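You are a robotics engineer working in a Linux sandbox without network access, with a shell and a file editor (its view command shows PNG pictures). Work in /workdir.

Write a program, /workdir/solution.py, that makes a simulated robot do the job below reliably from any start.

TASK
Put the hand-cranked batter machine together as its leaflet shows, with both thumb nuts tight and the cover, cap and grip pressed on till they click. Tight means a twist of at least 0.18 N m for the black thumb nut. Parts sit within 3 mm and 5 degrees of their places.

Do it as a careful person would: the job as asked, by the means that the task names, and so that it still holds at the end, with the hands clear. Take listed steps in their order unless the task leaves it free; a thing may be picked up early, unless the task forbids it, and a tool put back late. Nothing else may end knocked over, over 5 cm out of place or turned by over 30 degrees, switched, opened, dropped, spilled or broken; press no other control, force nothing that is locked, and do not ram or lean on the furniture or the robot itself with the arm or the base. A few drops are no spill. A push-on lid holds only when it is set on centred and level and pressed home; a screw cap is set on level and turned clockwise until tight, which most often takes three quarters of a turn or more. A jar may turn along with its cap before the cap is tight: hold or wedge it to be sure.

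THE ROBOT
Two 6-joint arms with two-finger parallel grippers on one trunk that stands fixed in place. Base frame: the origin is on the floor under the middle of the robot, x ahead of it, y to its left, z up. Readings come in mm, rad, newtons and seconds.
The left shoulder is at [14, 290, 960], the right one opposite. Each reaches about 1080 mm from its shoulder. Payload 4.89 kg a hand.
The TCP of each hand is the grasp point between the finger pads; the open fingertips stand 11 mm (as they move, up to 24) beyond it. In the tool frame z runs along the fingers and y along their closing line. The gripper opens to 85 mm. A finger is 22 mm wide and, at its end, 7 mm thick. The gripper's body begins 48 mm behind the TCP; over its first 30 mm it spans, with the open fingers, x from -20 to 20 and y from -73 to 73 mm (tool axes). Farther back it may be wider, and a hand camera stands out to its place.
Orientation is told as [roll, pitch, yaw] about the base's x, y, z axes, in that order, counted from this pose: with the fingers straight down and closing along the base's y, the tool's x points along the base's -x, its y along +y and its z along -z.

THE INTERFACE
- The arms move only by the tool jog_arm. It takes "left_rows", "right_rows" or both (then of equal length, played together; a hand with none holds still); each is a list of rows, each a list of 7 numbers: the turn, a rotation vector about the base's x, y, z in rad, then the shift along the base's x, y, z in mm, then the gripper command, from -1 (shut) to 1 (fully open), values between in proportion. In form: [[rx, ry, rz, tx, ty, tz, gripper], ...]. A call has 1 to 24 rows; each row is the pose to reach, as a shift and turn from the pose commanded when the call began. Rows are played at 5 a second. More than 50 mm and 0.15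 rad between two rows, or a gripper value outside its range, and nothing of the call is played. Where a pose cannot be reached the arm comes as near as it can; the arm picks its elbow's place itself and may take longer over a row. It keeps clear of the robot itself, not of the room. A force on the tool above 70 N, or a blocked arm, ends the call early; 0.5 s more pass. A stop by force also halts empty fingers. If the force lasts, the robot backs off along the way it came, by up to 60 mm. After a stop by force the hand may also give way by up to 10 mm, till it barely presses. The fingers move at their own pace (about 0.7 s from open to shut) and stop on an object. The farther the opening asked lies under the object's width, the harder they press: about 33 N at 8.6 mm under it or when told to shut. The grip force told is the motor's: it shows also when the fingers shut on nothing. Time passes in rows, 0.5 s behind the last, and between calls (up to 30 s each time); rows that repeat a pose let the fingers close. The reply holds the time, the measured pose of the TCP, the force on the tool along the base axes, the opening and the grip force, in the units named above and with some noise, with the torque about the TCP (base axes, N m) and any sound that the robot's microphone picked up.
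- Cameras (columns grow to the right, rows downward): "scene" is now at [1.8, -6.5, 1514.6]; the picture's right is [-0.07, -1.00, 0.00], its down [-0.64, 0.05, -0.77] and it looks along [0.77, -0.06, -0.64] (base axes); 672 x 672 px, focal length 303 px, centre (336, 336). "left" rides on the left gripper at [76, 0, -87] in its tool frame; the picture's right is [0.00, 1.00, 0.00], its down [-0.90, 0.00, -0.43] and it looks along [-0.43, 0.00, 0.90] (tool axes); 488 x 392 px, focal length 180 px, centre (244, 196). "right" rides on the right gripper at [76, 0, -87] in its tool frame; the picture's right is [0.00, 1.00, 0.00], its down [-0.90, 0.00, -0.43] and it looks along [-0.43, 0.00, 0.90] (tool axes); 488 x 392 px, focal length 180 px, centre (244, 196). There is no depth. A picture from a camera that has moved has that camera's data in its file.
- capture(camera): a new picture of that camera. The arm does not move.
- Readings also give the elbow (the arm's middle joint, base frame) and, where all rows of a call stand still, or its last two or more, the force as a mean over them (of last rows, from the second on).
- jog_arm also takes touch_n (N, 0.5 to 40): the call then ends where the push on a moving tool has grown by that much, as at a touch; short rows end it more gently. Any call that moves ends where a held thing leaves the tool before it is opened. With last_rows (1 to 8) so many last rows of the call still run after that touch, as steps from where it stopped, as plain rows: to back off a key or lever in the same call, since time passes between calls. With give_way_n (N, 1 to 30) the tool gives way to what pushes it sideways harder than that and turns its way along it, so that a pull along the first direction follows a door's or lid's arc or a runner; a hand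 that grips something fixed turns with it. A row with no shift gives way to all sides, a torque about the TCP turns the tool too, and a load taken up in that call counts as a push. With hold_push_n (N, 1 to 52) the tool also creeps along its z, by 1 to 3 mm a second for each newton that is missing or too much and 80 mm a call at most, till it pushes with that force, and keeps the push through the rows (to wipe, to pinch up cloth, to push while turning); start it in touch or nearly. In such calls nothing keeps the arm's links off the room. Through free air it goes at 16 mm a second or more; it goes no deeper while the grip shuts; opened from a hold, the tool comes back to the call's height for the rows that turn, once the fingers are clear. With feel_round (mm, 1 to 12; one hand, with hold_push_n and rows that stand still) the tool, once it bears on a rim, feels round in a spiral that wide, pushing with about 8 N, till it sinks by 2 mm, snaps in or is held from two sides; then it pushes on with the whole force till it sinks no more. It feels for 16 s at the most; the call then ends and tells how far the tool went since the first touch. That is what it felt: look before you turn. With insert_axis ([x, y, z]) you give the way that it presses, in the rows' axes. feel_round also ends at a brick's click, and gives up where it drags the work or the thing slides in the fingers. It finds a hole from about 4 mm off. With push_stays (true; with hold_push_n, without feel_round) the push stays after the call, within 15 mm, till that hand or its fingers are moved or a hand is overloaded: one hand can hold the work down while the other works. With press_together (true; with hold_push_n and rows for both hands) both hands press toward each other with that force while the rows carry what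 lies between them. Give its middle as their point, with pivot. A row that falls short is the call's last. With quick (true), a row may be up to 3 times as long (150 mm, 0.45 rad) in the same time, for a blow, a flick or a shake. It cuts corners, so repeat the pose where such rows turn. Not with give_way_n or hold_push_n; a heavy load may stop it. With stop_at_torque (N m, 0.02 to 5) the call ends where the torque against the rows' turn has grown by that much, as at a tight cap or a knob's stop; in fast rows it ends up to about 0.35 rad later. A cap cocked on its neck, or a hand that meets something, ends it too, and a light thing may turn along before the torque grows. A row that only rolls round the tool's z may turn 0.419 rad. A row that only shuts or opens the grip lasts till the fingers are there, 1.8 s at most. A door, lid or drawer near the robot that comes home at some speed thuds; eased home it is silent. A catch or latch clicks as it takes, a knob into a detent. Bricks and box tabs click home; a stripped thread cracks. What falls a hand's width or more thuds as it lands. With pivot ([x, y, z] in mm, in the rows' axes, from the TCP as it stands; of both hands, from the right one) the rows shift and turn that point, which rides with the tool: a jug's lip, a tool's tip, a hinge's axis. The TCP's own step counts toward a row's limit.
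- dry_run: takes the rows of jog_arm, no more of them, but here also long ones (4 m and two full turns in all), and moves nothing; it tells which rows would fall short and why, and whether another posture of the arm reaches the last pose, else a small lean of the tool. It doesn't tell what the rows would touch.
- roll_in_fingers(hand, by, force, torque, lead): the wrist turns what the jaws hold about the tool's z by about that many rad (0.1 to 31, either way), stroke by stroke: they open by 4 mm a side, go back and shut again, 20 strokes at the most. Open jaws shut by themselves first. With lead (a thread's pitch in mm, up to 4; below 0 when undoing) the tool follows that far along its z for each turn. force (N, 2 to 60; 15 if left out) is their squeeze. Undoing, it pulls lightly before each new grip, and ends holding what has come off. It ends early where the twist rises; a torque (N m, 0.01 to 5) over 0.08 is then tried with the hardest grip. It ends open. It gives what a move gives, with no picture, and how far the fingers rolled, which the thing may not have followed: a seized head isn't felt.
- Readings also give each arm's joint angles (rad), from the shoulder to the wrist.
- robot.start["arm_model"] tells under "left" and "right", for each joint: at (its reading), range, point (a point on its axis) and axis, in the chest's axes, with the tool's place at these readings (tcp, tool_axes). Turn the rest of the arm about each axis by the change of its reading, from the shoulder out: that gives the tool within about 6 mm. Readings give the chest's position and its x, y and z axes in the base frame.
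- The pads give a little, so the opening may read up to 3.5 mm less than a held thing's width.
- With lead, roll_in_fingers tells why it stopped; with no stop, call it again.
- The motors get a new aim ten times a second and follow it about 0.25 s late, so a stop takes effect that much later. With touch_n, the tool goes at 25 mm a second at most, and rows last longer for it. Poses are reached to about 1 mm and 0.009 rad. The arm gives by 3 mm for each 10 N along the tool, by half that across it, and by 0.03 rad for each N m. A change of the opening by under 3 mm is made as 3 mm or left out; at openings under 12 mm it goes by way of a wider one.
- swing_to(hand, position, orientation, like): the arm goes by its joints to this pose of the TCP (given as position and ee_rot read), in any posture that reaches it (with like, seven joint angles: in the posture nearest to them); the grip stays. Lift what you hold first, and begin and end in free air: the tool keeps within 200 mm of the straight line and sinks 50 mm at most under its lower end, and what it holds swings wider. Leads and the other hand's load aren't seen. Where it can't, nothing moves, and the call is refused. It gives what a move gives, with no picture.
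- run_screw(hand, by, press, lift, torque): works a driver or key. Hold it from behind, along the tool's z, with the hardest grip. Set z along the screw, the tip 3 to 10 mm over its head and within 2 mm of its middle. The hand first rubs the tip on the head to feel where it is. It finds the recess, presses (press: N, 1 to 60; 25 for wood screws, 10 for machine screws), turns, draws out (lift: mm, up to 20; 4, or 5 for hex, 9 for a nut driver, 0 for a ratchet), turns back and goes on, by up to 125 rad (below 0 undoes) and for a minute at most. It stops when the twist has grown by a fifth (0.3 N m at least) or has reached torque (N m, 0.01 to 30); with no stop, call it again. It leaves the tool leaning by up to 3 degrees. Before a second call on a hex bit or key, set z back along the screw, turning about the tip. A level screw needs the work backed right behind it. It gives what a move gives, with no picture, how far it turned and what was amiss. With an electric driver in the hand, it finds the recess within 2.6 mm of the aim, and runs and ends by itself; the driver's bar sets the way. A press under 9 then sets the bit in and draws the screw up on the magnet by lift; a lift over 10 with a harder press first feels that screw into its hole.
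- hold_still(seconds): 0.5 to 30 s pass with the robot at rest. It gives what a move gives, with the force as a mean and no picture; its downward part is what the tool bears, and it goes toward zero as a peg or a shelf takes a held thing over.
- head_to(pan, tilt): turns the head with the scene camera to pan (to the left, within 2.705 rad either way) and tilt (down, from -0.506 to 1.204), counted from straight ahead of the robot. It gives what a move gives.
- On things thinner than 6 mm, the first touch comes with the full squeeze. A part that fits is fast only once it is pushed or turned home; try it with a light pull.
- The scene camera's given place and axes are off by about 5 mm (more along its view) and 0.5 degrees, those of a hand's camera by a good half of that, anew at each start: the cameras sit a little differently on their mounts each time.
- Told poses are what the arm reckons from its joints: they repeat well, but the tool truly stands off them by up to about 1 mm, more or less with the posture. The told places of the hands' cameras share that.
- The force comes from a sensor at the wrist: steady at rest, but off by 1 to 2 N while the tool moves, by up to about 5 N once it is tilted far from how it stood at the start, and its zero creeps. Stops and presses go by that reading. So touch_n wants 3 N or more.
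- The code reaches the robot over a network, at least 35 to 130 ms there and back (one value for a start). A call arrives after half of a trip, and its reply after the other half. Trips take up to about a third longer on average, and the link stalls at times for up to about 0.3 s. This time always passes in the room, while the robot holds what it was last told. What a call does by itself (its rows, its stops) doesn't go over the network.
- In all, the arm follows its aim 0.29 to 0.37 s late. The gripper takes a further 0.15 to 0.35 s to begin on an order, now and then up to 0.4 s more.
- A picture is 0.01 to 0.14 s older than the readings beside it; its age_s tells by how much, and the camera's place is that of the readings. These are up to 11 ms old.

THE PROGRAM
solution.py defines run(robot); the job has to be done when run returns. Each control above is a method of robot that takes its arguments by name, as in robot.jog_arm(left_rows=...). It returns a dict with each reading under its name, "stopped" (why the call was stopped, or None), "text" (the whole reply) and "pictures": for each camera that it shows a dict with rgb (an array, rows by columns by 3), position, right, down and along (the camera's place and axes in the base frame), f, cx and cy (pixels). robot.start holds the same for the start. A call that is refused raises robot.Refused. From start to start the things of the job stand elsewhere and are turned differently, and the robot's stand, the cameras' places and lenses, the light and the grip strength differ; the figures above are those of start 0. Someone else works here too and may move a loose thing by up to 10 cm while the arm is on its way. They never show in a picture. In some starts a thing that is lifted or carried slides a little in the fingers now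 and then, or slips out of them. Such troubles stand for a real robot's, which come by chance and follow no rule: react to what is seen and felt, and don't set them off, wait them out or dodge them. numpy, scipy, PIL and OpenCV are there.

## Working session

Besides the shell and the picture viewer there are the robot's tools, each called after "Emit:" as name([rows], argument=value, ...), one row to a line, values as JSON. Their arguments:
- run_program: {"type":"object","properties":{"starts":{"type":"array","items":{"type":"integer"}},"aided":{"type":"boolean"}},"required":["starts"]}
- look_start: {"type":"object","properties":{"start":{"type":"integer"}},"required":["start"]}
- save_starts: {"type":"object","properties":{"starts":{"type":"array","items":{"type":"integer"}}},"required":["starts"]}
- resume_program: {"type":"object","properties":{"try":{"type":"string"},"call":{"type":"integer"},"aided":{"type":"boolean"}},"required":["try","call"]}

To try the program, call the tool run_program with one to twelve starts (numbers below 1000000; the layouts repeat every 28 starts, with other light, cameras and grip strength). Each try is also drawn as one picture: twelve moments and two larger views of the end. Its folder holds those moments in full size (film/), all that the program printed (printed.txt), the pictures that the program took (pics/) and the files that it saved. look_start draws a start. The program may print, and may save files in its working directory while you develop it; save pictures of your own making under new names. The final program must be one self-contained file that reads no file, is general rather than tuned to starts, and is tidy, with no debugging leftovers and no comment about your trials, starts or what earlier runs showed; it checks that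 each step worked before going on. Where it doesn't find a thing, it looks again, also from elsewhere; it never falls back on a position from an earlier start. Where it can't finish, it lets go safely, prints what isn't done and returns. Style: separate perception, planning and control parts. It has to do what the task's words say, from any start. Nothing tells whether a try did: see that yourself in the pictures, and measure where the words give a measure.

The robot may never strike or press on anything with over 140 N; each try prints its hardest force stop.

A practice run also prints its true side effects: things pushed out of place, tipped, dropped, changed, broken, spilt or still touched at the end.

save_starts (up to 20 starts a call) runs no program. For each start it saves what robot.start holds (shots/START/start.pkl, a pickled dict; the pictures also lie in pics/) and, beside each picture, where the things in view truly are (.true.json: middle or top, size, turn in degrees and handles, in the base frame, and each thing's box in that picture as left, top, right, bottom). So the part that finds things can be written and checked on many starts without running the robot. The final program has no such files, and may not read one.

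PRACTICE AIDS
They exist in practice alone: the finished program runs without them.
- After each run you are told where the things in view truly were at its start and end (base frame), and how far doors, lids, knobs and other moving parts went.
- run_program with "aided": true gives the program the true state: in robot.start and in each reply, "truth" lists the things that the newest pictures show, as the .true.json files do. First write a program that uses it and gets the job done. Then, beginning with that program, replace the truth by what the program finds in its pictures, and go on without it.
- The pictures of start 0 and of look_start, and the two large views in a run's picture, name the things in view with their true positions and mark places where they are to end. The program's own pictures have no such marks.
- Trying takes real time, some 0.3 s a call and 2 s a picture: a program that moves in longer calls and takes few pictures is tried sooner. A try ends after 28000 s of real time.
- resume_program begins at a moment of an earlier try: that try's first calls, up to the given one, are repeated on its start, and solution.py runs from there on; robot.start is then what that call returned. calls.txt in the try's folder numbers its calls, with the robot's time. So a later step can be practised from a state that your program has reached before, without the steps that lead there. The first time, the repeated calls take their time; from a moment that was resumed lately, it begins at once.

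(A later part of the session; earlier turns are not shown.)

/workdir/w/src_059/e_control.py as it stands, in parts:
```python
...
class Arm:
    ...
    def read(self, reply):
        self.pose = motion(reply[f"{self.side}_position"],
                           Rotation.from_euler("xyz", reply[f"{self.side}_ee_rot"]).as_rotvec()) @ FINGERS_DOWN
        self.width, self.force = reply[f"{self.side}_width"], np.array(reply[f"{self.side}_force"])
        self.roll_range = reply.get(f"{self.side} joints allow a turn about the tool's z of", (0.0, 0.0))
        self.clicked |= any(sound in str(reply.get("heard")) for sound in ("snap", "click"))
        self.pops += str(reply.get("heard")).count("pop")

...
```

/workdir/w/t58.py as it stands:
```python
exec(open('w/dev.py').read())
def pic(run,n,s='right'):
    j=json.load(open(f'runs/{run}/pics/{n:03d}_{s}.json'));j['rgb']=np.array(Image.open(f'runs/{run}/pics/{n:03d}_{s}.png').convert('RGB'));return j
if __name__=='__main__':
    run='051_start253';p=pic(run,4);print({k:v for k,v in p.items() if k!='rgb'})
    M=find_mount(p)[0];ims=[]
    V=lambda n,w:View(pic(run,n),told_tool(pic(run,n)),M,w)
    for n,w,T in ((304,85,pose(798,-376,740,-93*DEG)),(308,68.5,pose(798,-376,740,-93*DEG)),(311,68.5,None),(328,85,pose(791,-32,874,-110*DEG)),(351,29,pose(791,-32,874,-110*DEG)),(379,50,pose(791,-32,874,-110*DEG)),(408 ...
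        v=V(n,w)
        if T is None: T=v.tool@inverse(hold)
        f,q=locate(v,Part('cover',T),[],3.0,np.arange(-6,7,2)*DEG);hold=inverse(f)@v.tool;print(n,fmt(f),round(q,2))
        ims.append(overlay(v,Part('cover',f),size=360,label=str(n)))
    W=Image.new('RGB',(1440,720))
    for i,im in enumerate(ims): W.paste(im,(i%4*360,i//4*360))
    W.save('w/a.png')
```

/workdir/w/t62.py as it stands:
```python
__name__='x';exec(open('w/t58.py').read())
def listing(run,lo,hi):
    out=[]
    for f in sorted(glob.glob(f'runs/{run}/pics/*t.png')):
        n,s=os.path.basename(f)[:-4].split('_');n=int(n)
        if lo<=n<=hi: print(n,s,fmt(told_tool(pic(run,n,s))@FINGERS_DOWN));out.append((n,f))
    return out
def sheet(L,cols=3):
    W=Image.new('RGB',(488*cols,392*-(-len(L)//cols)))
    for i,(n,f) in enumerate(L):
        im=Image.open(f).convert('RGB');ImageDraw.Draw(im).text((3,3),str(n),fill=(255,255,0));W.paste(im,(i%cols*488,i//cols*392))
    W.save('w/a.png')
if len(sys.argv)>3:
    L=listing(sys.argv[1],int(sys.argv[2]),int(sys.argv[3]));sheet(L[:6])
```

Emit:
run_program(starts=[283,284,285,286,287,288,289,291,292,293,294,295])

```text
start 283: the program ran to its end; ended at 809 s after 344 calls; force stops 0; side effects: none; picture: runs/059_start283/film.png
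truly, at the start (base frame, mm): batter machine stand middle [756.0, -25.0, 813.0], turned -90.0 degrees; enamel batter bowl middle [687.0, 260.0, 786.0], turned -100.0 degrees; gear bridge middle [890.0, 253.0, 762.0], turned -72.0 degrees; paddle beater middle [998.0, -322.0, 809.0], turned -90.0 degrees; small gear middle [652.0, -190.0, 746.0], turned -75.0 degrees; paddle beater middle [998.0, -403.0, 809.0], turned -90.0 degrees; small gear middle [744.0, -205.0, 746.0], turned -75.0 degrees; large gear middle [680.0, -329.0, 764.0], turned -114.0 degrees; crank arm middle [642.0, 109.0, 755.0], turned -68.0 degrees; black thumb nut middle [653.0, 19.0, 748.0], turned -101.0 degrees; black thumb nut middle [626.0, -71.0, 748.0], turned -86.0 degrees; gear cover middle [895.0, -255.0, 754.0], turned -81.0 degrees; wooden crank grip middle [633.0, -130.0, 758.0], turned -82.0 degrees
truly, at the end (base frame, mm): batter machine stand middle [756.0, -25.0, 813.0], turned -90.0 degrees; enamel batter bowl middle [755.0, -25.0, 802.0], turned -132.0 degrees; gear bridge middle [756.0, -25.0, 874.0], turned -90.0 degrees; paddle beater middle [757.0, 15.0, 839.0], turned -91.0 degrees; small gear middle [756.0, -66.0, 883.0], turned -90.0 degrees; paddle beater middle [756.0, -66.0, 839.0], turned -90.0 degrees; small gear middle [756.0, 15.0, 883.0], turned 89.0 degrees; large gear middle [756.0, -25.0, 899.0], turned -91.0 degrees; crank arm middle [755.0, -52.0, 918.0], turned -92.0 degrees; black thumb nut middle [756.0, 79.0, 882.0], turned -105.0 degrees; black thumb nut middle [755.0, -129.0, 882.0], turned -143.0 degrees; gear cover middle [756.0, -25.0, 888.0], turned -91.0 degrees; red hub cap middle [756.0, -26.0, 922.0], turned 45.0 degrees; wooden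 crank grip middle [754.0, -81.0, 930.0], turned -83.0 degrees
The batter machine is together.

start 284: the program ran to its end; ended at 818 s after 344 calls; force stops 0; side effects: none; picture: runs/059_start284/film.png
truly, at the start (base frame, mm): batter machine stand middle [772.0, -30.0, 813.0], turned -77.0 degrees; enamel batter bowl middle [706.0, 231.0, 786.0], turned -74.0 degrees; gear bridge middle [875.0, 263.0, 762.0], turned -90.0 degrees; paddle beater middle [976.0, -289.0, 809.0], turned -88.0 degrees; small gear middle [640.0, -183.0, 746.0], turned -69.0 degrees; paddle beater middle [978.0, -370.0, 809.0], turned -88.0 degrees; small gear middle [700.0, -230.0, 746.0], turned -77.0 degrees; large gear middle [674.0, -339.0, 764.0], turned -107.0 degrees; crank arm middle [619.0, 74.0, 755.0], turned -79.0 degrees; black thumb nut middle [651.0, -6.0, 748.0], turned -92.0 degrees; black thumb nut middle [634.0, -66.0, 748.0], turned -77.0 degrees; gear cover middle [833.0, -305.0, 754.0], turned -93.0 degrees; red hub cap middle [923.0, -205.0, 747.0], turned -71.0 degrees; wooden crank grip middle [638.0, -116.0, 758.0], turned -82.0 degrees; samovar urn middle [786.0, -695.0, 796.0], turned -90.0 degrees
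truly, at the end (base frame, mm): batter machine stand middle [772.0, -30.0, 813.0], turned -77.0 degrees; enamel batter bowl middle [773.0, -30.0, 802.0], turned -94.0 degrees; gear bridge middle [772.0, -30.0, 874.0], turned -77.0 degrees; paddle beater middle [762.0, 10.0, 839.0], turned -77.0 degrees; small gear middle [762.0, 10.0, 883.0], turned 103.0 degrees; paddle beater middle [780.0, -69.0, 839.0], turned -77.0 degrees; small gear middle [780.0, -70.0, 883.0], turned -77.0 degrees; large gear middle [772.0, -30.0, 899.0], turned -77.0 degrees; crank arm middle [777.0, -56.0, 918.0], turned -78.0 degrees; black thumb nut middle [749.0, 71.0, 882.0], turned -88.0 degrees; black thumb nut middle [795.0, -131.0, 882.0], turned -141.0 degrees; gear cover middle [771.0, -30.0, 888.0], turned -77.0 degrees; red hub cap middle [772.0, -31.0, 922.0], turned -133.0 degrees; wooden crank grip middle [783.0, -84.0, 930.0], turned -85.0 degrees
The batter machine is together.

start 285: the program ran to its end; ended at 839 s after 357 calls; force stops 0; side effects: none; picture: runs/059_start285/film.png
truly, at the start (base frame, mm): batter machine stand middle [765.0, -35.0, 813.0], turned -81.0 degrees; enamel batter bowl middle [690.0, 238.0, 786.0], turned -93.0 degrees; gear bridge middle [903.0, 259.0, 762.0], turned -107.0 degrees; paddle beater middle [944.0, -342.0, 809.0], turned -84.0 degrees; small gear middle [635.0, -203.0, 746.0], turned -93.0 degrees; paddle beater middle [953.0, -423.0, 809.0], turned -84.0 degrees; small gear middle [696.0, -208.0, 746.0], turned -80.0 degrees; large gear middle [641.0, -295.0, 764.0], turned -69.0 degrees; crank arm middle [650.0, 87.0, 755.0], turned -89.0 degrees; black thumb nut middle [638.0, 9.0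, 748.0], turned -94.0 degrees; black thumb nut middle [628.0, -60.0, 748.0], turned -88.0 degrees; gear cover middle [773.0, -319.0, 754.0], turned -62.0 degrees; red hub cap middle [922.0, -187.0, 747.0], turned -85.0 degrees; wooden crank grip middle [641.0, -156.0, 758.0], turned -86.0 degrees; drying rest middle [903.0, 259.0, 746.0], turned -107.0 degrees
truly, at the end (base frame, mm): batter machine stand middle [765.0, -35.0, 813.0], turned -81.0 degrees; enamel batter bowl middle [765.0, -34.0, 802.0], turned -114.0 degrees; gear bridge middle [765.0, -36.0, 874.0], turned -80.0 degrees; paddle beater middle [759.0, 5.0, 839.0], turned -81.0 degrees; small gear middle [772.0, -76.0, 883.0], turned -79.0 degrees; paddle beater middle [772.0, -75.0, 839.0], turned -80.0 degrees; small gear middle [758.0, 5.0, 883.0], turned 101.0 degrees; large gear middle [765.0, -35.0, 899.0], turned -81.0 degrees; crank arm middle [769.0, -61.0, 918.0], turned -81.0 degrees; black thumb nut middle [748.0, 68.0, 882.0], turned -69.0 degrees; black thumb nut middle [782.0, -137.0, 882.0], turned -109.0 degrees; gear cover middle [765.0, -36.0, 888.0], turned -81.0 degrees; red hub cap middle [765.0, -36.0, 922.0], turned -60.0 degrees; wooden crank grip middle [773.0, -90.0, 930.0], turned -93.0 degrees
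bowl: it isn't where it was
The batter machine is together.

start 286: the program ran to its end; ended at 821 s after 361 calls; force stops 0; side effects: none; picture: runs/059_start286/film.png
truly, at the start (base frame, mm): batter machine stand middle [763.0, -2.0, 813.0], turned -90.0 degrees; enamel batter bowl middle [709.0, 260.0, 786.0], turned -78.0 degrees; gear bridge middle [900.0, 213.0, 762.0], turned -92.0 degrees; paddle beater middle [881.0, -335.0, 809.0], turned -95.0 degrees; small gear middle [630.0, -199.0, 746.0], turned -82.0 degrees; paddle beater middle [875.0, -416.0, 809.0], turned -95.0 degrees; small gear middle [787.0, -164.0, 746.0], turned -89.0 degrees; large gear middle [685.0, -329.0, 764.0], turned -84.0 degrees; crank arm middle [613.0, 106.0, 755.0], turned -102.0 degrees; black thumb nut middle [654.0, -1.0, 748.0], turned -103.0 degrees; black thumb nut middle [653.0, -56.0, 748.0], turned -101.0 degrees; gear cover middle [898.0, -207.0, 754.0], turned -77.0 degrees; red hub cap middle [699.0, -242.0, 747.0], turned -122.0 degrees; wooden crank grip middle [605.0, -53.0, 758.0], turned -94.0 degrees; beater holder middle [878.0, -376.0, 792.0], turned -95.0 degrees; samovar urn middle [786.0, -695.0, 796.0], turned -90.0 degrees
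truly, at the end (base frame, mm): batter machine stand middle [763.0, -2.0, 813.0], turned -90.0 degrees; enamel batter bowl middle [763.0, -3.0, 802.0], turned -108.0 degrees; gear bridge middle [763.0, -3.0, 874.0], turned -90.0 degrees; paddle beater middle [762.0, 38.0, 839.0], turned -90.0 degrees; small gear middle [764.0, -44.0, 883.0], turned -90.0 degrees; paddle beater middle [764.0, -43.0, 839.0], turned -90.0 degrees; small gear middle [762.0, 38.0, 883.0], turned 90.0 degrees; large gear middle [762.0, -3.0, 899.0], turned -90.0 degrees; crank arm middle [762.0, -29.0, 918.0], turned -90.0 degrees; black thumb nut middle [762.0, 102.0, 882.0], turned -117.0 degrees; black thumb nut middle [764.0, -106.0, 882.0], turned -115.0 degrees; gear cover middle [763.0, -3.0, 888.0], turned -90.0 degrees; red hub cap middle [762.0, -3.0, 922.0], turned -12.0 degrees; wooden crank grip middle [762.0, -58.0, 930.0], turned -72.0 degrees; beater holder middle [878.0, -376.0, 792.0], turned -95.0 degrees
grip: it isn't where it was
The batter machine is together.

start 287: the program ran to its end; ended at 774 s after 344 calls; force stops 0; side effects: none; picture: runs/059_start287/film.png
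truly, at the start (base frame, mm): batter machine stand middle [806.0, -52.0, 813.0], turned -92.0 degrees; enamel batter bowl middle [680.0, 216.0, 786.0], turned -88.0 degrees; gear bridge middle [877.0, 276.0, 762.0], turned -86.0 degrees; paddle beater middle [919.0, -241.0, 809.0], turned -103.0 degrees; small gear middle [665.0, -203.0, 746.0], turned -106.0 degrees; paddle beater middle [901.0, -321.0, 809.0], turned -103.0 degrees; small gear middle [721.0, -228.0, 746.0], turned -88.0 degrees; large gear middle [675.0, -348.0, 764.0], turned -100.0 degrees; crank arm middle [701.0, 24.0, 755.0], turned -95.0 degrees; black thumb nut middle [690.0, -117.0, 748.0], turned -93.0 degrees; black thumb nut middle [622.0, -6.0, 748.0], turned -91.0 degrees; gear cover middle [765.0, -331.0, 754.0], turned -88.0 degrees; red hub cap middle [812.0, -238.0, 747.0], turned -118.0 degrees; wooden crank grip middle [627.0, -122.0, 758.0], turned -76.0 degrees; drying rest middle [877.0, 276.0, 746.0], turned -86.0 degrees
truly, at the end (base frame, mm): batter machine stand middle [806.0, -51.0, 813.0], turned -92.0 degrees; enamel batter bowl middle [805.0, -51.0, 802.0], turned -59.0 degrees; gear bridge middle [806.0, -52.0, 874.0], turned -92.0 degrees; paddle beater middle [808.0, -11.0, 839.0], turned -92.0 degrees; small gear middle [806.0, -93.0, 883.0], turned -92.0 degrees; paddle beater middle [806.0, -92.0, 839.0], turned -92.0 degrees; small gear middle [808.0, -10.0, 883.0], turned 88.0 degrees; large gear middle [806.0, -52.0, 899.0], turned -92.0 degrees; crank arm middle [805.0, -79.0, 918.0], turned -92.0 degrees; black thumb nut middle [802.0, -155.0, 882.0], turned -140.0 degrees; black thumb nut middle [810.0, 52.0, 882.0], turned 162.0 degrees; gear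 cover middle [806.0, -52.0, 888.0], turned -92.0 degrees; red hub cap middle [806.0, -53.0, 922.0], turned -134.0 degrees; wooden crank grip middle [804.0, -108.0, 930.0], turned -78.0 degrees
The batter machine is together.

start 288: the program ran to its end; ended at 876 s after 363 calls; force stops 0; side effects: none; picture: runs/059_start288/film.png
truly, at the start (base frame, mm): batter machine stand middle [805.0, -35.0, 813.0], turned -100.0 degrees; enamel batter bowl middle [685.0, 239.0, 786.0], turned -82.0 degrees; gear bridge middle [910.0, 274.0, 762.0], turned -95.0 degrees; paddle beater middle [944.0, -313.0, 809.0], turned -70.0 degrees; small gear middle [631.0, -216.0, 746.0], turned -62.0 degrees; paddle beater middle [972.0, -389.0, 809.0], turned -70.0 degrees; small gear middle [705.0, -225.0, 746.0], turned -73.0 degrees; large gear middle [636.0, -297.0, 764.0], turned -70.0 degrees; crank arm middle [620.0, 76.0, 755.0], turned -89.0 degrees; black thumb nut middle [672.0, -4.0, 748.0], turned -74.0 degrees; black thumb nut middle [652.0, -53.0, 748.0], turned -101.0 degrees; gear cover middle [775.0, -358.0, 754.0], turned -100.0 degrees; red hub cap middle [851.0, -248.0, 747.0], turned -108.0 degrees; wooden crank grip middle [636.0, -161.0, 758.0], turned -112.0 degrees; beater holder middle [958.0, -351.0, 792.0], turned -70.0 degrees; samovar urn middle [786.0, -695.0, 796.0], turned -90.0 degrees
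truly, at the end (base frame, mm): batter machine stand middle [805.0, -35.0, 813.0], turned -100.0 degrees; enamel batter bowl middle [805.0, -34.0, 802.0], turned -58.0 degrees; gear bridge middle [806.0, -35.0, 874.0], turned -100.0 degrees; paddle beater middle [813.0, 5.0, 839.0], turned -100.0 degrees; small gear middle [800.0, -76.0, 883.0], turned -100.0 degrees; paddle beater middle [799.0, -75.0, 839.0], turned -100.0 degrees; small gear middle [813.0, 6.0, 883.0], turned 80.0 degrees; large gear middle [806.0, -35.0, 899.0], turned -100.0 degrees; crank arm middle [801.0, -61.0, 918.0], turned -100.0 degrees; black thumb nut middle [823.0, 67.0, 882.0], turned -128.0 degrees; black thumb nut middle [787.0, -137.0, 882.0], turned -99.0 degrees; gear cover middle [806.0, -35.0, 888.0], turned -100.0 degrees; red hub cap middle [806.0, -35.0, 922.0], turned -118.0 degrees; wooden crank grip middle [796.0, -89.0, 930.0], turned -107.0 degrees
right thumb nut: it isn't where it was
The batter machine is together.

start 289: the program ran to its end; ended at 885 s after 378 calls; force stops 0; side effects: none; picture: runs/059_start289/film.png
truly, at the start (base frame, mm): batter machine stand middle [791.0, -33.0, 813.0], turned -81.0 degrees; enamel batter bowl middle [715.0, 231.0, 786.0], turned -89.0 degrees; gear bridge middle [880.0, 265.0, 762.0], turned -94.0 degrees; paddle beater middle [902.0, -335.0, 809.0], turned -62.0 degrees; small gear middle [680.0, -239.0, 746.0], turned -70.0 degrees; paddle beater middle [940.0, -407.0, 809.0], turned -62.0 degrees; small gear middle [757.0, -202.0, 746.0], turned -82.0 degrees; large gear middle [652.0, -332.0, 764.0], turned -115.0 degrees; crank arm middle [667.0, 76.0, 755.0], turned -101.0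 degrees; black thumb nut middle [649.0, -12.0, 748.0], turned -88.0 degrees; black thumb nut middle [660.0, -65.0, 748.0], turned -72.0 degrees; gear cover middle [757.0, -352.0, 754.0], turned -78.0 degrees; red hub cap middle [805.0, -233.0, 747.0], turned -127.0 degrees; wooden crank grip middle [654.0, -120.0, 758.0], turned -91.0 degrees; drying rest middle [880.0, 265.0, 746.0], turned -94.0 degrees
truly, at the end (base frame, mm): batter machine stand middle [790.0, -33.0, 813.0], turned -81.0 degrees; enamel batter bowl middle [791.0, -33.0, 802.0], turned -140.0 degrees; gear bridge middle [791.0, -32.0, 874.0], turned -81.0 degrees; paddle beater middle [785.0, 8.0, 839.0], turned -81.0 degrees; small gear middle [798.0, -72.0, 883.0], turned -81.0 degrees; paddle beater middle [798.0, -72.0, 839.0], turned -82.0 degrees; small gear middle [785.0, 8.0, 883.0], turned 99.0 degrees; large gear middle [790.0, -33.0, 899.0], turned -81.0 degrees; crank arm middle [794.0, -59.0, 918.0], turned -81.0 degrees; black thumb nut middle [775.0, 70.0, 882.0], turned -92.0 degrees; black thumb nut middle [806.0, -136.0, 882.0], turned -123.0 degrees; gear cover middle [791.0, -32.0, 888.0], turned -82.0 degrees; red hub cap middle [791.0, -33.0, 922.0], turned -59.0 degrees; wooden crank grip middle [799.0, -87.0, 930.0], turned -97.0 degrees
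bridge: the hand can't set it in as it is held
The batter machine is together.

start 291: the program ran to its end; ended at 815 s after 351 calls; force stops 0; side effects: none; picture: runs/059_start291/film.png
truly, at the start (base frame, mm): batter machine stand middle [782.0, -22.0, 813.0], turned -89.0 degrees; enamel batter bowl middle [699.0, 274.0, 786.0], turned -77.0 degrees; gear bridge middle [926.0, 110.0, 762.0], turned -82.0 degrees; paddle beater middle [922.0, -321.0, 809.0], turned -62.0 degrees; small gear middle [634.0, -210.0, 746.0], turned -87.0 degrees; paddle beater middle [960.0, -392.0, 809.0], turned -62.0 degrees; small gear middle [742.0, -185.0, 746.0], turned -84.0 degrees; large gear middle [654.0, -319.0, 764.0], turned -120.0 degrees; crank arm middle [659.0, 68.0, 755.0], turned -111.0 degrees; black thumb nut middle [652.0, -9.0, 748.0], turned -121.0 degrees; black thumb nut middle [667.0, -69.0, 748.0], turned -97.0 degrees; gear cover middle [760.0, -334.0, 754.0], turned -85.0 degrees; red hub cap middle [913.0, -122.0, 747.0], turned -110.0 degrees; wooden crank grip middle [684.0, -215.0, 758.0], turned -114.0 degrees; beater holder middle [941.0, -357.0, 792.0], turned -62.0 degrees; samovar urn middle [786.0, -695.0, 796.0], turned -90.0 degrees
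truly, at the end (base frame, mm): batter machine stand middle [782.0, -22.0, 813.0], turned -89.0 degrees; enamel batter bowl middle [782.0, -23.0, 802.0], turned -123.0 degrees; gear bridge middle [782.0, -22.0, 874.0], turned -89.0 degrees; paddle beater middle [782.0, 18.0, 839.0], turned -89.0 degrees; small gear middle [783.0, -63.0, 883.0], turned -88.0 degrees; paddle beater middle [783.0, -62.0, 839.0], turned -89.0 degrees; small gear middle [782.0, 19.0, 883.0], turned 91.0 degrees; large gear middle [783.0, -23.0, 899.0], turned -90.0 degrees; crank arm middle [783.0, -49.0, 918.0], turned -90.0 degrees; black thumb nut middle [781.0, 82.0, 882.0], turned -110.0 degrees; black thumb nut middle [783.0, -126.0, 882.0], turned -126.0 degrees; gear cover middle [782.0, -22.0, 888.0], turned -89.0 degrees; red hub cap middle [783.0, -23.0, 922.0], turned -154.0 degrees; wooden crank grip middle [783.0, -78.0, 930.0], turned -113.0 degrees
The batter machine is together.

start 292: the program ran to its end; ended at 847 s after 365 calls; force stops 0; side effects: none; picture: runs/059_start292/film.png
truly, at the start (base frame, mm): batter machine stand middle [760.0, 12.0, 813.0], turned -88.0 degrees; enamel batter bowl middle [713.0, 273.0, 786.0], turned -109.0 degrees; gear bridge middle [905.0, 159.0, 762.0], turned -101.0 degrees; paddle beater middle [922.0, -293.0, 809.0], turned -86.0 degrees; small gear middle [629.0, -199.0, 746.0], turned -82.0 degrees; paddle beater middle [928.0, -374.0, 809.0], turned -86.0 degrees; small gear middle [704.0, -179.0, 746.0], turned -59.0 degrees; large gear middle [650.0, -283.0, 764.0], turned -102.0 degrees; crank arm middle [642.0, 101.0, 755.0], turned -85.0 degrees; black thumb nut middle [652.0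, 24.0, 748.0], turned -100.0 degrees; black thumb nut middle [762.0, -155.0, 748.0], turned -89.0 degrees; gear cover middle [801.0, -364.0, 754.0], turned -73.0 degrees; red hub cap middle [882.0, -225.0, 747.0], turned -118.0 degrees; wooden crank grip middle [746.0, -235.0, 758.0], turned -64.0 degrees
truly, at the end (base frame, mm): batter machine stand middle [760.0, 12.0, 813.0], turned -88.0 degrees; enamel batter bowl middle [759.0, 11.0, 802.0], turned -136.0 degrees; gear bridge middle [760.0, 11.0, 874.0], turned -89.0 degrees; paddle beater middle [759.0, 52.0, 839.0], turned -89.0 degrees; small gear middle [761.0, -29.0, 883.0], turned -89.0 degrees; paddle beater middle [761.0, -29.0, 839.0], turned -89.0 degrees; small gear middle [759.0, 53.0, 883.0], turned 91.0 degrees; large gear middle [760.0, 11.0, 899.0], turned -88.0 degrees; crank arm middle [761.0, -15.0, 918.0], turned -88.0 degrees; black thumb nut middle [757.0, 116.0, 882.0], turned -111.0 degrees; black thumb nut middle [763.0, -92.0, 882.0], turned -114.0 degrees; gear cover middle [760.0, 11.0, 888.0], turned -89.0 degrees; red hub cap middle [760.0, 11.0, 922.0], turned -26.0 degrees; wooden crank grip middle [761.0, -44.0, 930.0], turned -78.0 degrees
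right thumb nut: it isn't where it was
The batter machine is together.

start 293: the program ran to its end; ended at 773 s after 346 calls; force stops 0; side effects: none; picture: runs/059_start293/film.png
truly, at the start (base frame, mm): batter machine stand middle [757.0, -2.0, 813.0], turned -91.0 degrees; enamel batter bowl middle [705.0, 251.0, 786.0], turned -95.0 degrees; gear bridge middle [918.0, 135.0, 762.0], turned -83.0 degrees; paddle beater middle [905.0, -229.0, 809.0], turned -71.0 degrees; small gear middle [611.0, -206.0, 746.0], turned -90.0 degrees; paddle beater middle [930.0, -306.0, 809.0], turned -71.0 degrees; small gear middle [771.0, -164.0, 746.0], turned -101.0 degrees; large gear middle [667.0, -287.0, 764.0], turned -92.0 degrees; crank arm middle [603.0, 11.0, 755.0], turned -89.0 degrees; black thumb nut middle [654.0, 97.0, 748.0], turned -105.0 degrees; black thumb nut middle [715.0, -173.0, 748.0], turned -88.0 degrees; gear cover middle [795.0, -318.0, 754.0], turned -89.0 degrees; wooden crank grip middle [658.0, -123.0, 758.0], turned -88.0 degrees; drying rest middle [918.0, 135.0, 746.0], turned -83.0 degrees; beater holder middle [917.0, -268.0, 792.0], turned -71.0 degrees
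truly, at the end (base frame, mm): batter machine stand middle [757.0, -2.0, 813.0], turned -91.0 degrees; enamel batter bowl middle [756.0, -2.0, 802.0], turned -130.0 degrees; gear bridge middle [757.0, -2.0, 874.0], turned -91.0 degrees; paddle beater middle [758.0, 38.0, 839.0], turned -91.0 degrees; small gear middle [756.0, -43.0, 883.0], turned -91.0 degrees; paddle beater middle [756.0, -43.0, 839.0], turned -91.0 degrees; small gear middle [759.0, 38.0, 883.0], turned 89.0 degrees; large gear middle [757.0, -3.0, 899.0], turned -92.0 degrees; crank arm middle [756.0, -29.0, 918.0], turned -91.0 degrees; black thumb nut middle [759.0, 101.0, 882.0], turned -136.0 degrees; black thumb nut middle [755.0, -106.0, 882.0], turned -94.0 degrees; gear cover middle [757.0, -2.0, 888.0], turned -91.0 degrees; red hub cap middle [757.0, -3.0, 922.0], turned 18.0 degrees; wooden crank grip middle [755.0, -58.0, 930.0], turned -75.0 degrees
The batter machine is together.

start 294: the program ran to its end; ended at 840 s after 365 calls; force stops 0; side effects: none; picture: runs/059_start294/film.png
truly, at the start (base frame, mm): batter machine stand middle [765.0, -41.0, 813.0], turned -95.0 degrees; enamel batter bowl middle [694.0, 276.0, 786.0], turned -87.0 degrees; gear bridge middle [893.0, 223.0, 762.0], turned -94.0 degrees; paddle beater middle [941.0, -339.0, 809.0], turned -121.0 degrees; small gear middle [647.0, -186.0, 746.0], turned -96.0 degrees; paddle beater middle [899.0, -409.0, 809.0], turned -121.0 degrees; small gear middle [709.0, -221.0, 746.0], turned -89.0 degrees; large gear middle [683.0, -313.0, 764.0], turned -101.0 degrees; crank arm middle [649.0, 96.0, 755.0], turned -88.0 degrees; black thumb nut middle [639.0, 2.0, 748.0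], turned -99.0 degrees; black thumb nut middle [623.0, -70.0, 748.0], turned -73.0 degrees; gear cover middle [779.0, -376.0, 754.0], turned -98.0 degrees; red hub cap middle [876.0, -234.0, 747.0], turned -72.0 degrees; wooden crank grip middle [652.0, -130.0, 758.0], turned -83.0 degrees; beater holder middle [920.0, -374.0, 792.0], turned -121.0 degrees; samovar urn middle [786.0, -695.0, 796.0], turned -90.0 degrees
truly, at the end (base frame, mm): batter machine stand middle [765.0, -41.0, 813.0], turned -95.0 degrees; enamel batter bowl middle [765.0, -43.0, 802.0], turned -136.0 degrees; gear bridge middle [765.0, -42.0, 874.0], turned -95.0 degrees; paddle beater middle [768.0, -2.0, 839.0], turned -96.0 degrees; small gear middle [769.0, -1.0, 883.0], turned 84.0 degrees; paddle beater middle [761.0, -83.0, 839.0], turned -94.0 degrees; small gear middle [761.0, -83.0, 883.0], turned -94.0 degrees; large gear middle [765.0, -42.0, 899.0], turned -95.0 degrees; crank arm middle [762.0, -69.0, 918.0], turned -95.0 degrees; black thumb nut middle [774.0, 62.0, 882.0], turned -115.0 degrees; black thumb nut middle [756.0, -145.0, 882.0], turned -63.0 degrees; gear cover middle [765.0, -42.0, 888.0], turned -96.0 degrees; red hub cap middle [765.0, -43.0, 922.0], turned 36.0 degrees; wooden crank grip middle [760.0, -98.0, 930.0], turned -58.0 degrees
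bowl: it isn't where it was
The batter machine is together.

start 295: the program ran to its end; ended at 791 s after 343 calls; force stops 0; side effects: none; picture: runs/059_start295/film.png
truly, at the start (base frame, mm): batter machine stand middle [806.0, -49.0, 813.0], turned -93.0 degrees; enamel batter bowl middle [701.0, 259.0, 786.0], turned -102.0 degrees; gear bridge middle [883.0, 249.0, 762.0], turned -77.0 degrees; paddle beater middle [883.0, -261.0, 809.0], turned -70.0 degrees; small gear middle [623.0, -244.0, 746.0], turned -69.0 degrees; paddle beater middle [910.0, -338.0, 809.0], turned -70.0 degrees; small gear middle [707.0, -253.0, 746.0], turned -86.0 degrees; large gear middle [642.0, -312.0, 764.0], turned -91.0 degrees; crank arm middle [633.0, 107.0, 755.0], turned -94.0 degrees; black thumb nut middle [654.0, 25.0, 748.0], turned -98.0 degrees; black thumb nut middle [698.0, -21.0, 748.0], turned -90.0 degrees; gear cover middle [775.0, -330.0, 754.0], turned -90.0 degrees; red hub cap middle [694.0, -131.0, 747.0], turned -82.0 degrees; wooden crank grip middle [635.0, -188.0, 758.0], turned -124.0 degrees; drying rest middle [883.0, 249.0, 746.0], turned -77.0 degrees; beater holder middle [896.0, -300.0, 792.0], turned -70.0 degrees
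truly, at the end (base frame, mm): batter machine stand middle [806.0, -49.0, 813.0], turned -93.0 degrees; enamel batter bowl middle [806.0, -49.0, 802.0], turned -179.0 degrees; gear bridge middle [807.0, -49.0, 874.0], turned -93.0 degrees; paddle beater middle [810.0, -9.0, 839.0], turned -93.0 degrees; small gear middle [805.0, -90.0, 883.0], turned -93.0 degrees; paddle beater middle [805.0, -89.0, 839.0], turned -93.0 degrees; small gear middle [810.0, -8.0, 883.0], turned 87.0 degrees; large gear middle [807.0, -50.0, 899.0], turned -93.0 degrees; crank arm middle [805.0, -76.0, 918.0], turned -93.0 degrees; black thumb nut middle [800.0, -152.0, 882.0], turned -67.0 degrees; black thumb nut middle [812.0, 55.0, 882.0], turned -123.0 degrees; gear cover middle [807.0, -49.0, 888.0], turned -94.0 degrees; red hub cap middle [806.0, -50.0, 922.0], turned -100.0 degrees; wooden crank grip middle [803.0, -105.0, 930.0], turned -127.0 degrees
The batter machine is together.
```

```bash
cd /workdir && python w/t62.py 059_start289 30 75 && python - <<'E'
import sys;sys.argv=['x']
exec(open('/workdir/w/t62.py').read())
E
```

```text
32 left 730.31 -82.48 849.60 yaw -50.97 tilt 4.76
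35 left 729.99 -82.39 884.71 yaw -50.97 tilt 4.80
41 left 881.77 266.44 806.98 yaw -93.84 tilt 0.39
46 left 880.30 266.23 761.71 yaw -93.87 tilt 0.20
50 left 793.84 -36.85 921.31 yaw -80.85 tilt 0.00
56 left 792.65 -34.32 888.18 yaw -80.41 tilt 0.00
60 left 792.51 -35.18 924.22 yaw -80.88 tilt 5.84
67 left 792.98 -35.44 887.72 yaw -80.24 tilt 3.58
```

```bash
cd /workdir && python w/t62.py 059_start289 46 100 | head -12
```

```text
46 left 880.30 266.23 761.71 yaw -93.87 tilt 0.20
50 left 793.84 -36.85 921.31 yaw -80.85 tilt 0.00
56 left 792.65 -34.32 888.18 yaw -80.41 tilt 0.00
60 left 792.51 -35.18 924.22 yaw -80.88 tilt 5.84
67 left 792.98 -35.44 887.72 yaw -80.24 tilt 3.58
77 right 779.97 -149.30 1029.49 yaw -0.04 tilt 0.69
79 right 880.37 -350.24 1030.07 yaw -0.07 tilt 0.41
83 left 798.66 20.52 1030.05 yaw -0.23 tilt 0.00
85 left 779.56 199.90 1030.36 yaw -0.23 tilt 0.56
88 left 881.72 267.18 806.96 yaw -93.61 tilt 0.00
92 left 880.45 266.20 762.34 yaw -93.55 tilt 0.34
96 left 792.56 -43.82 922.17 yaw -81.33 tilt 0.00
```

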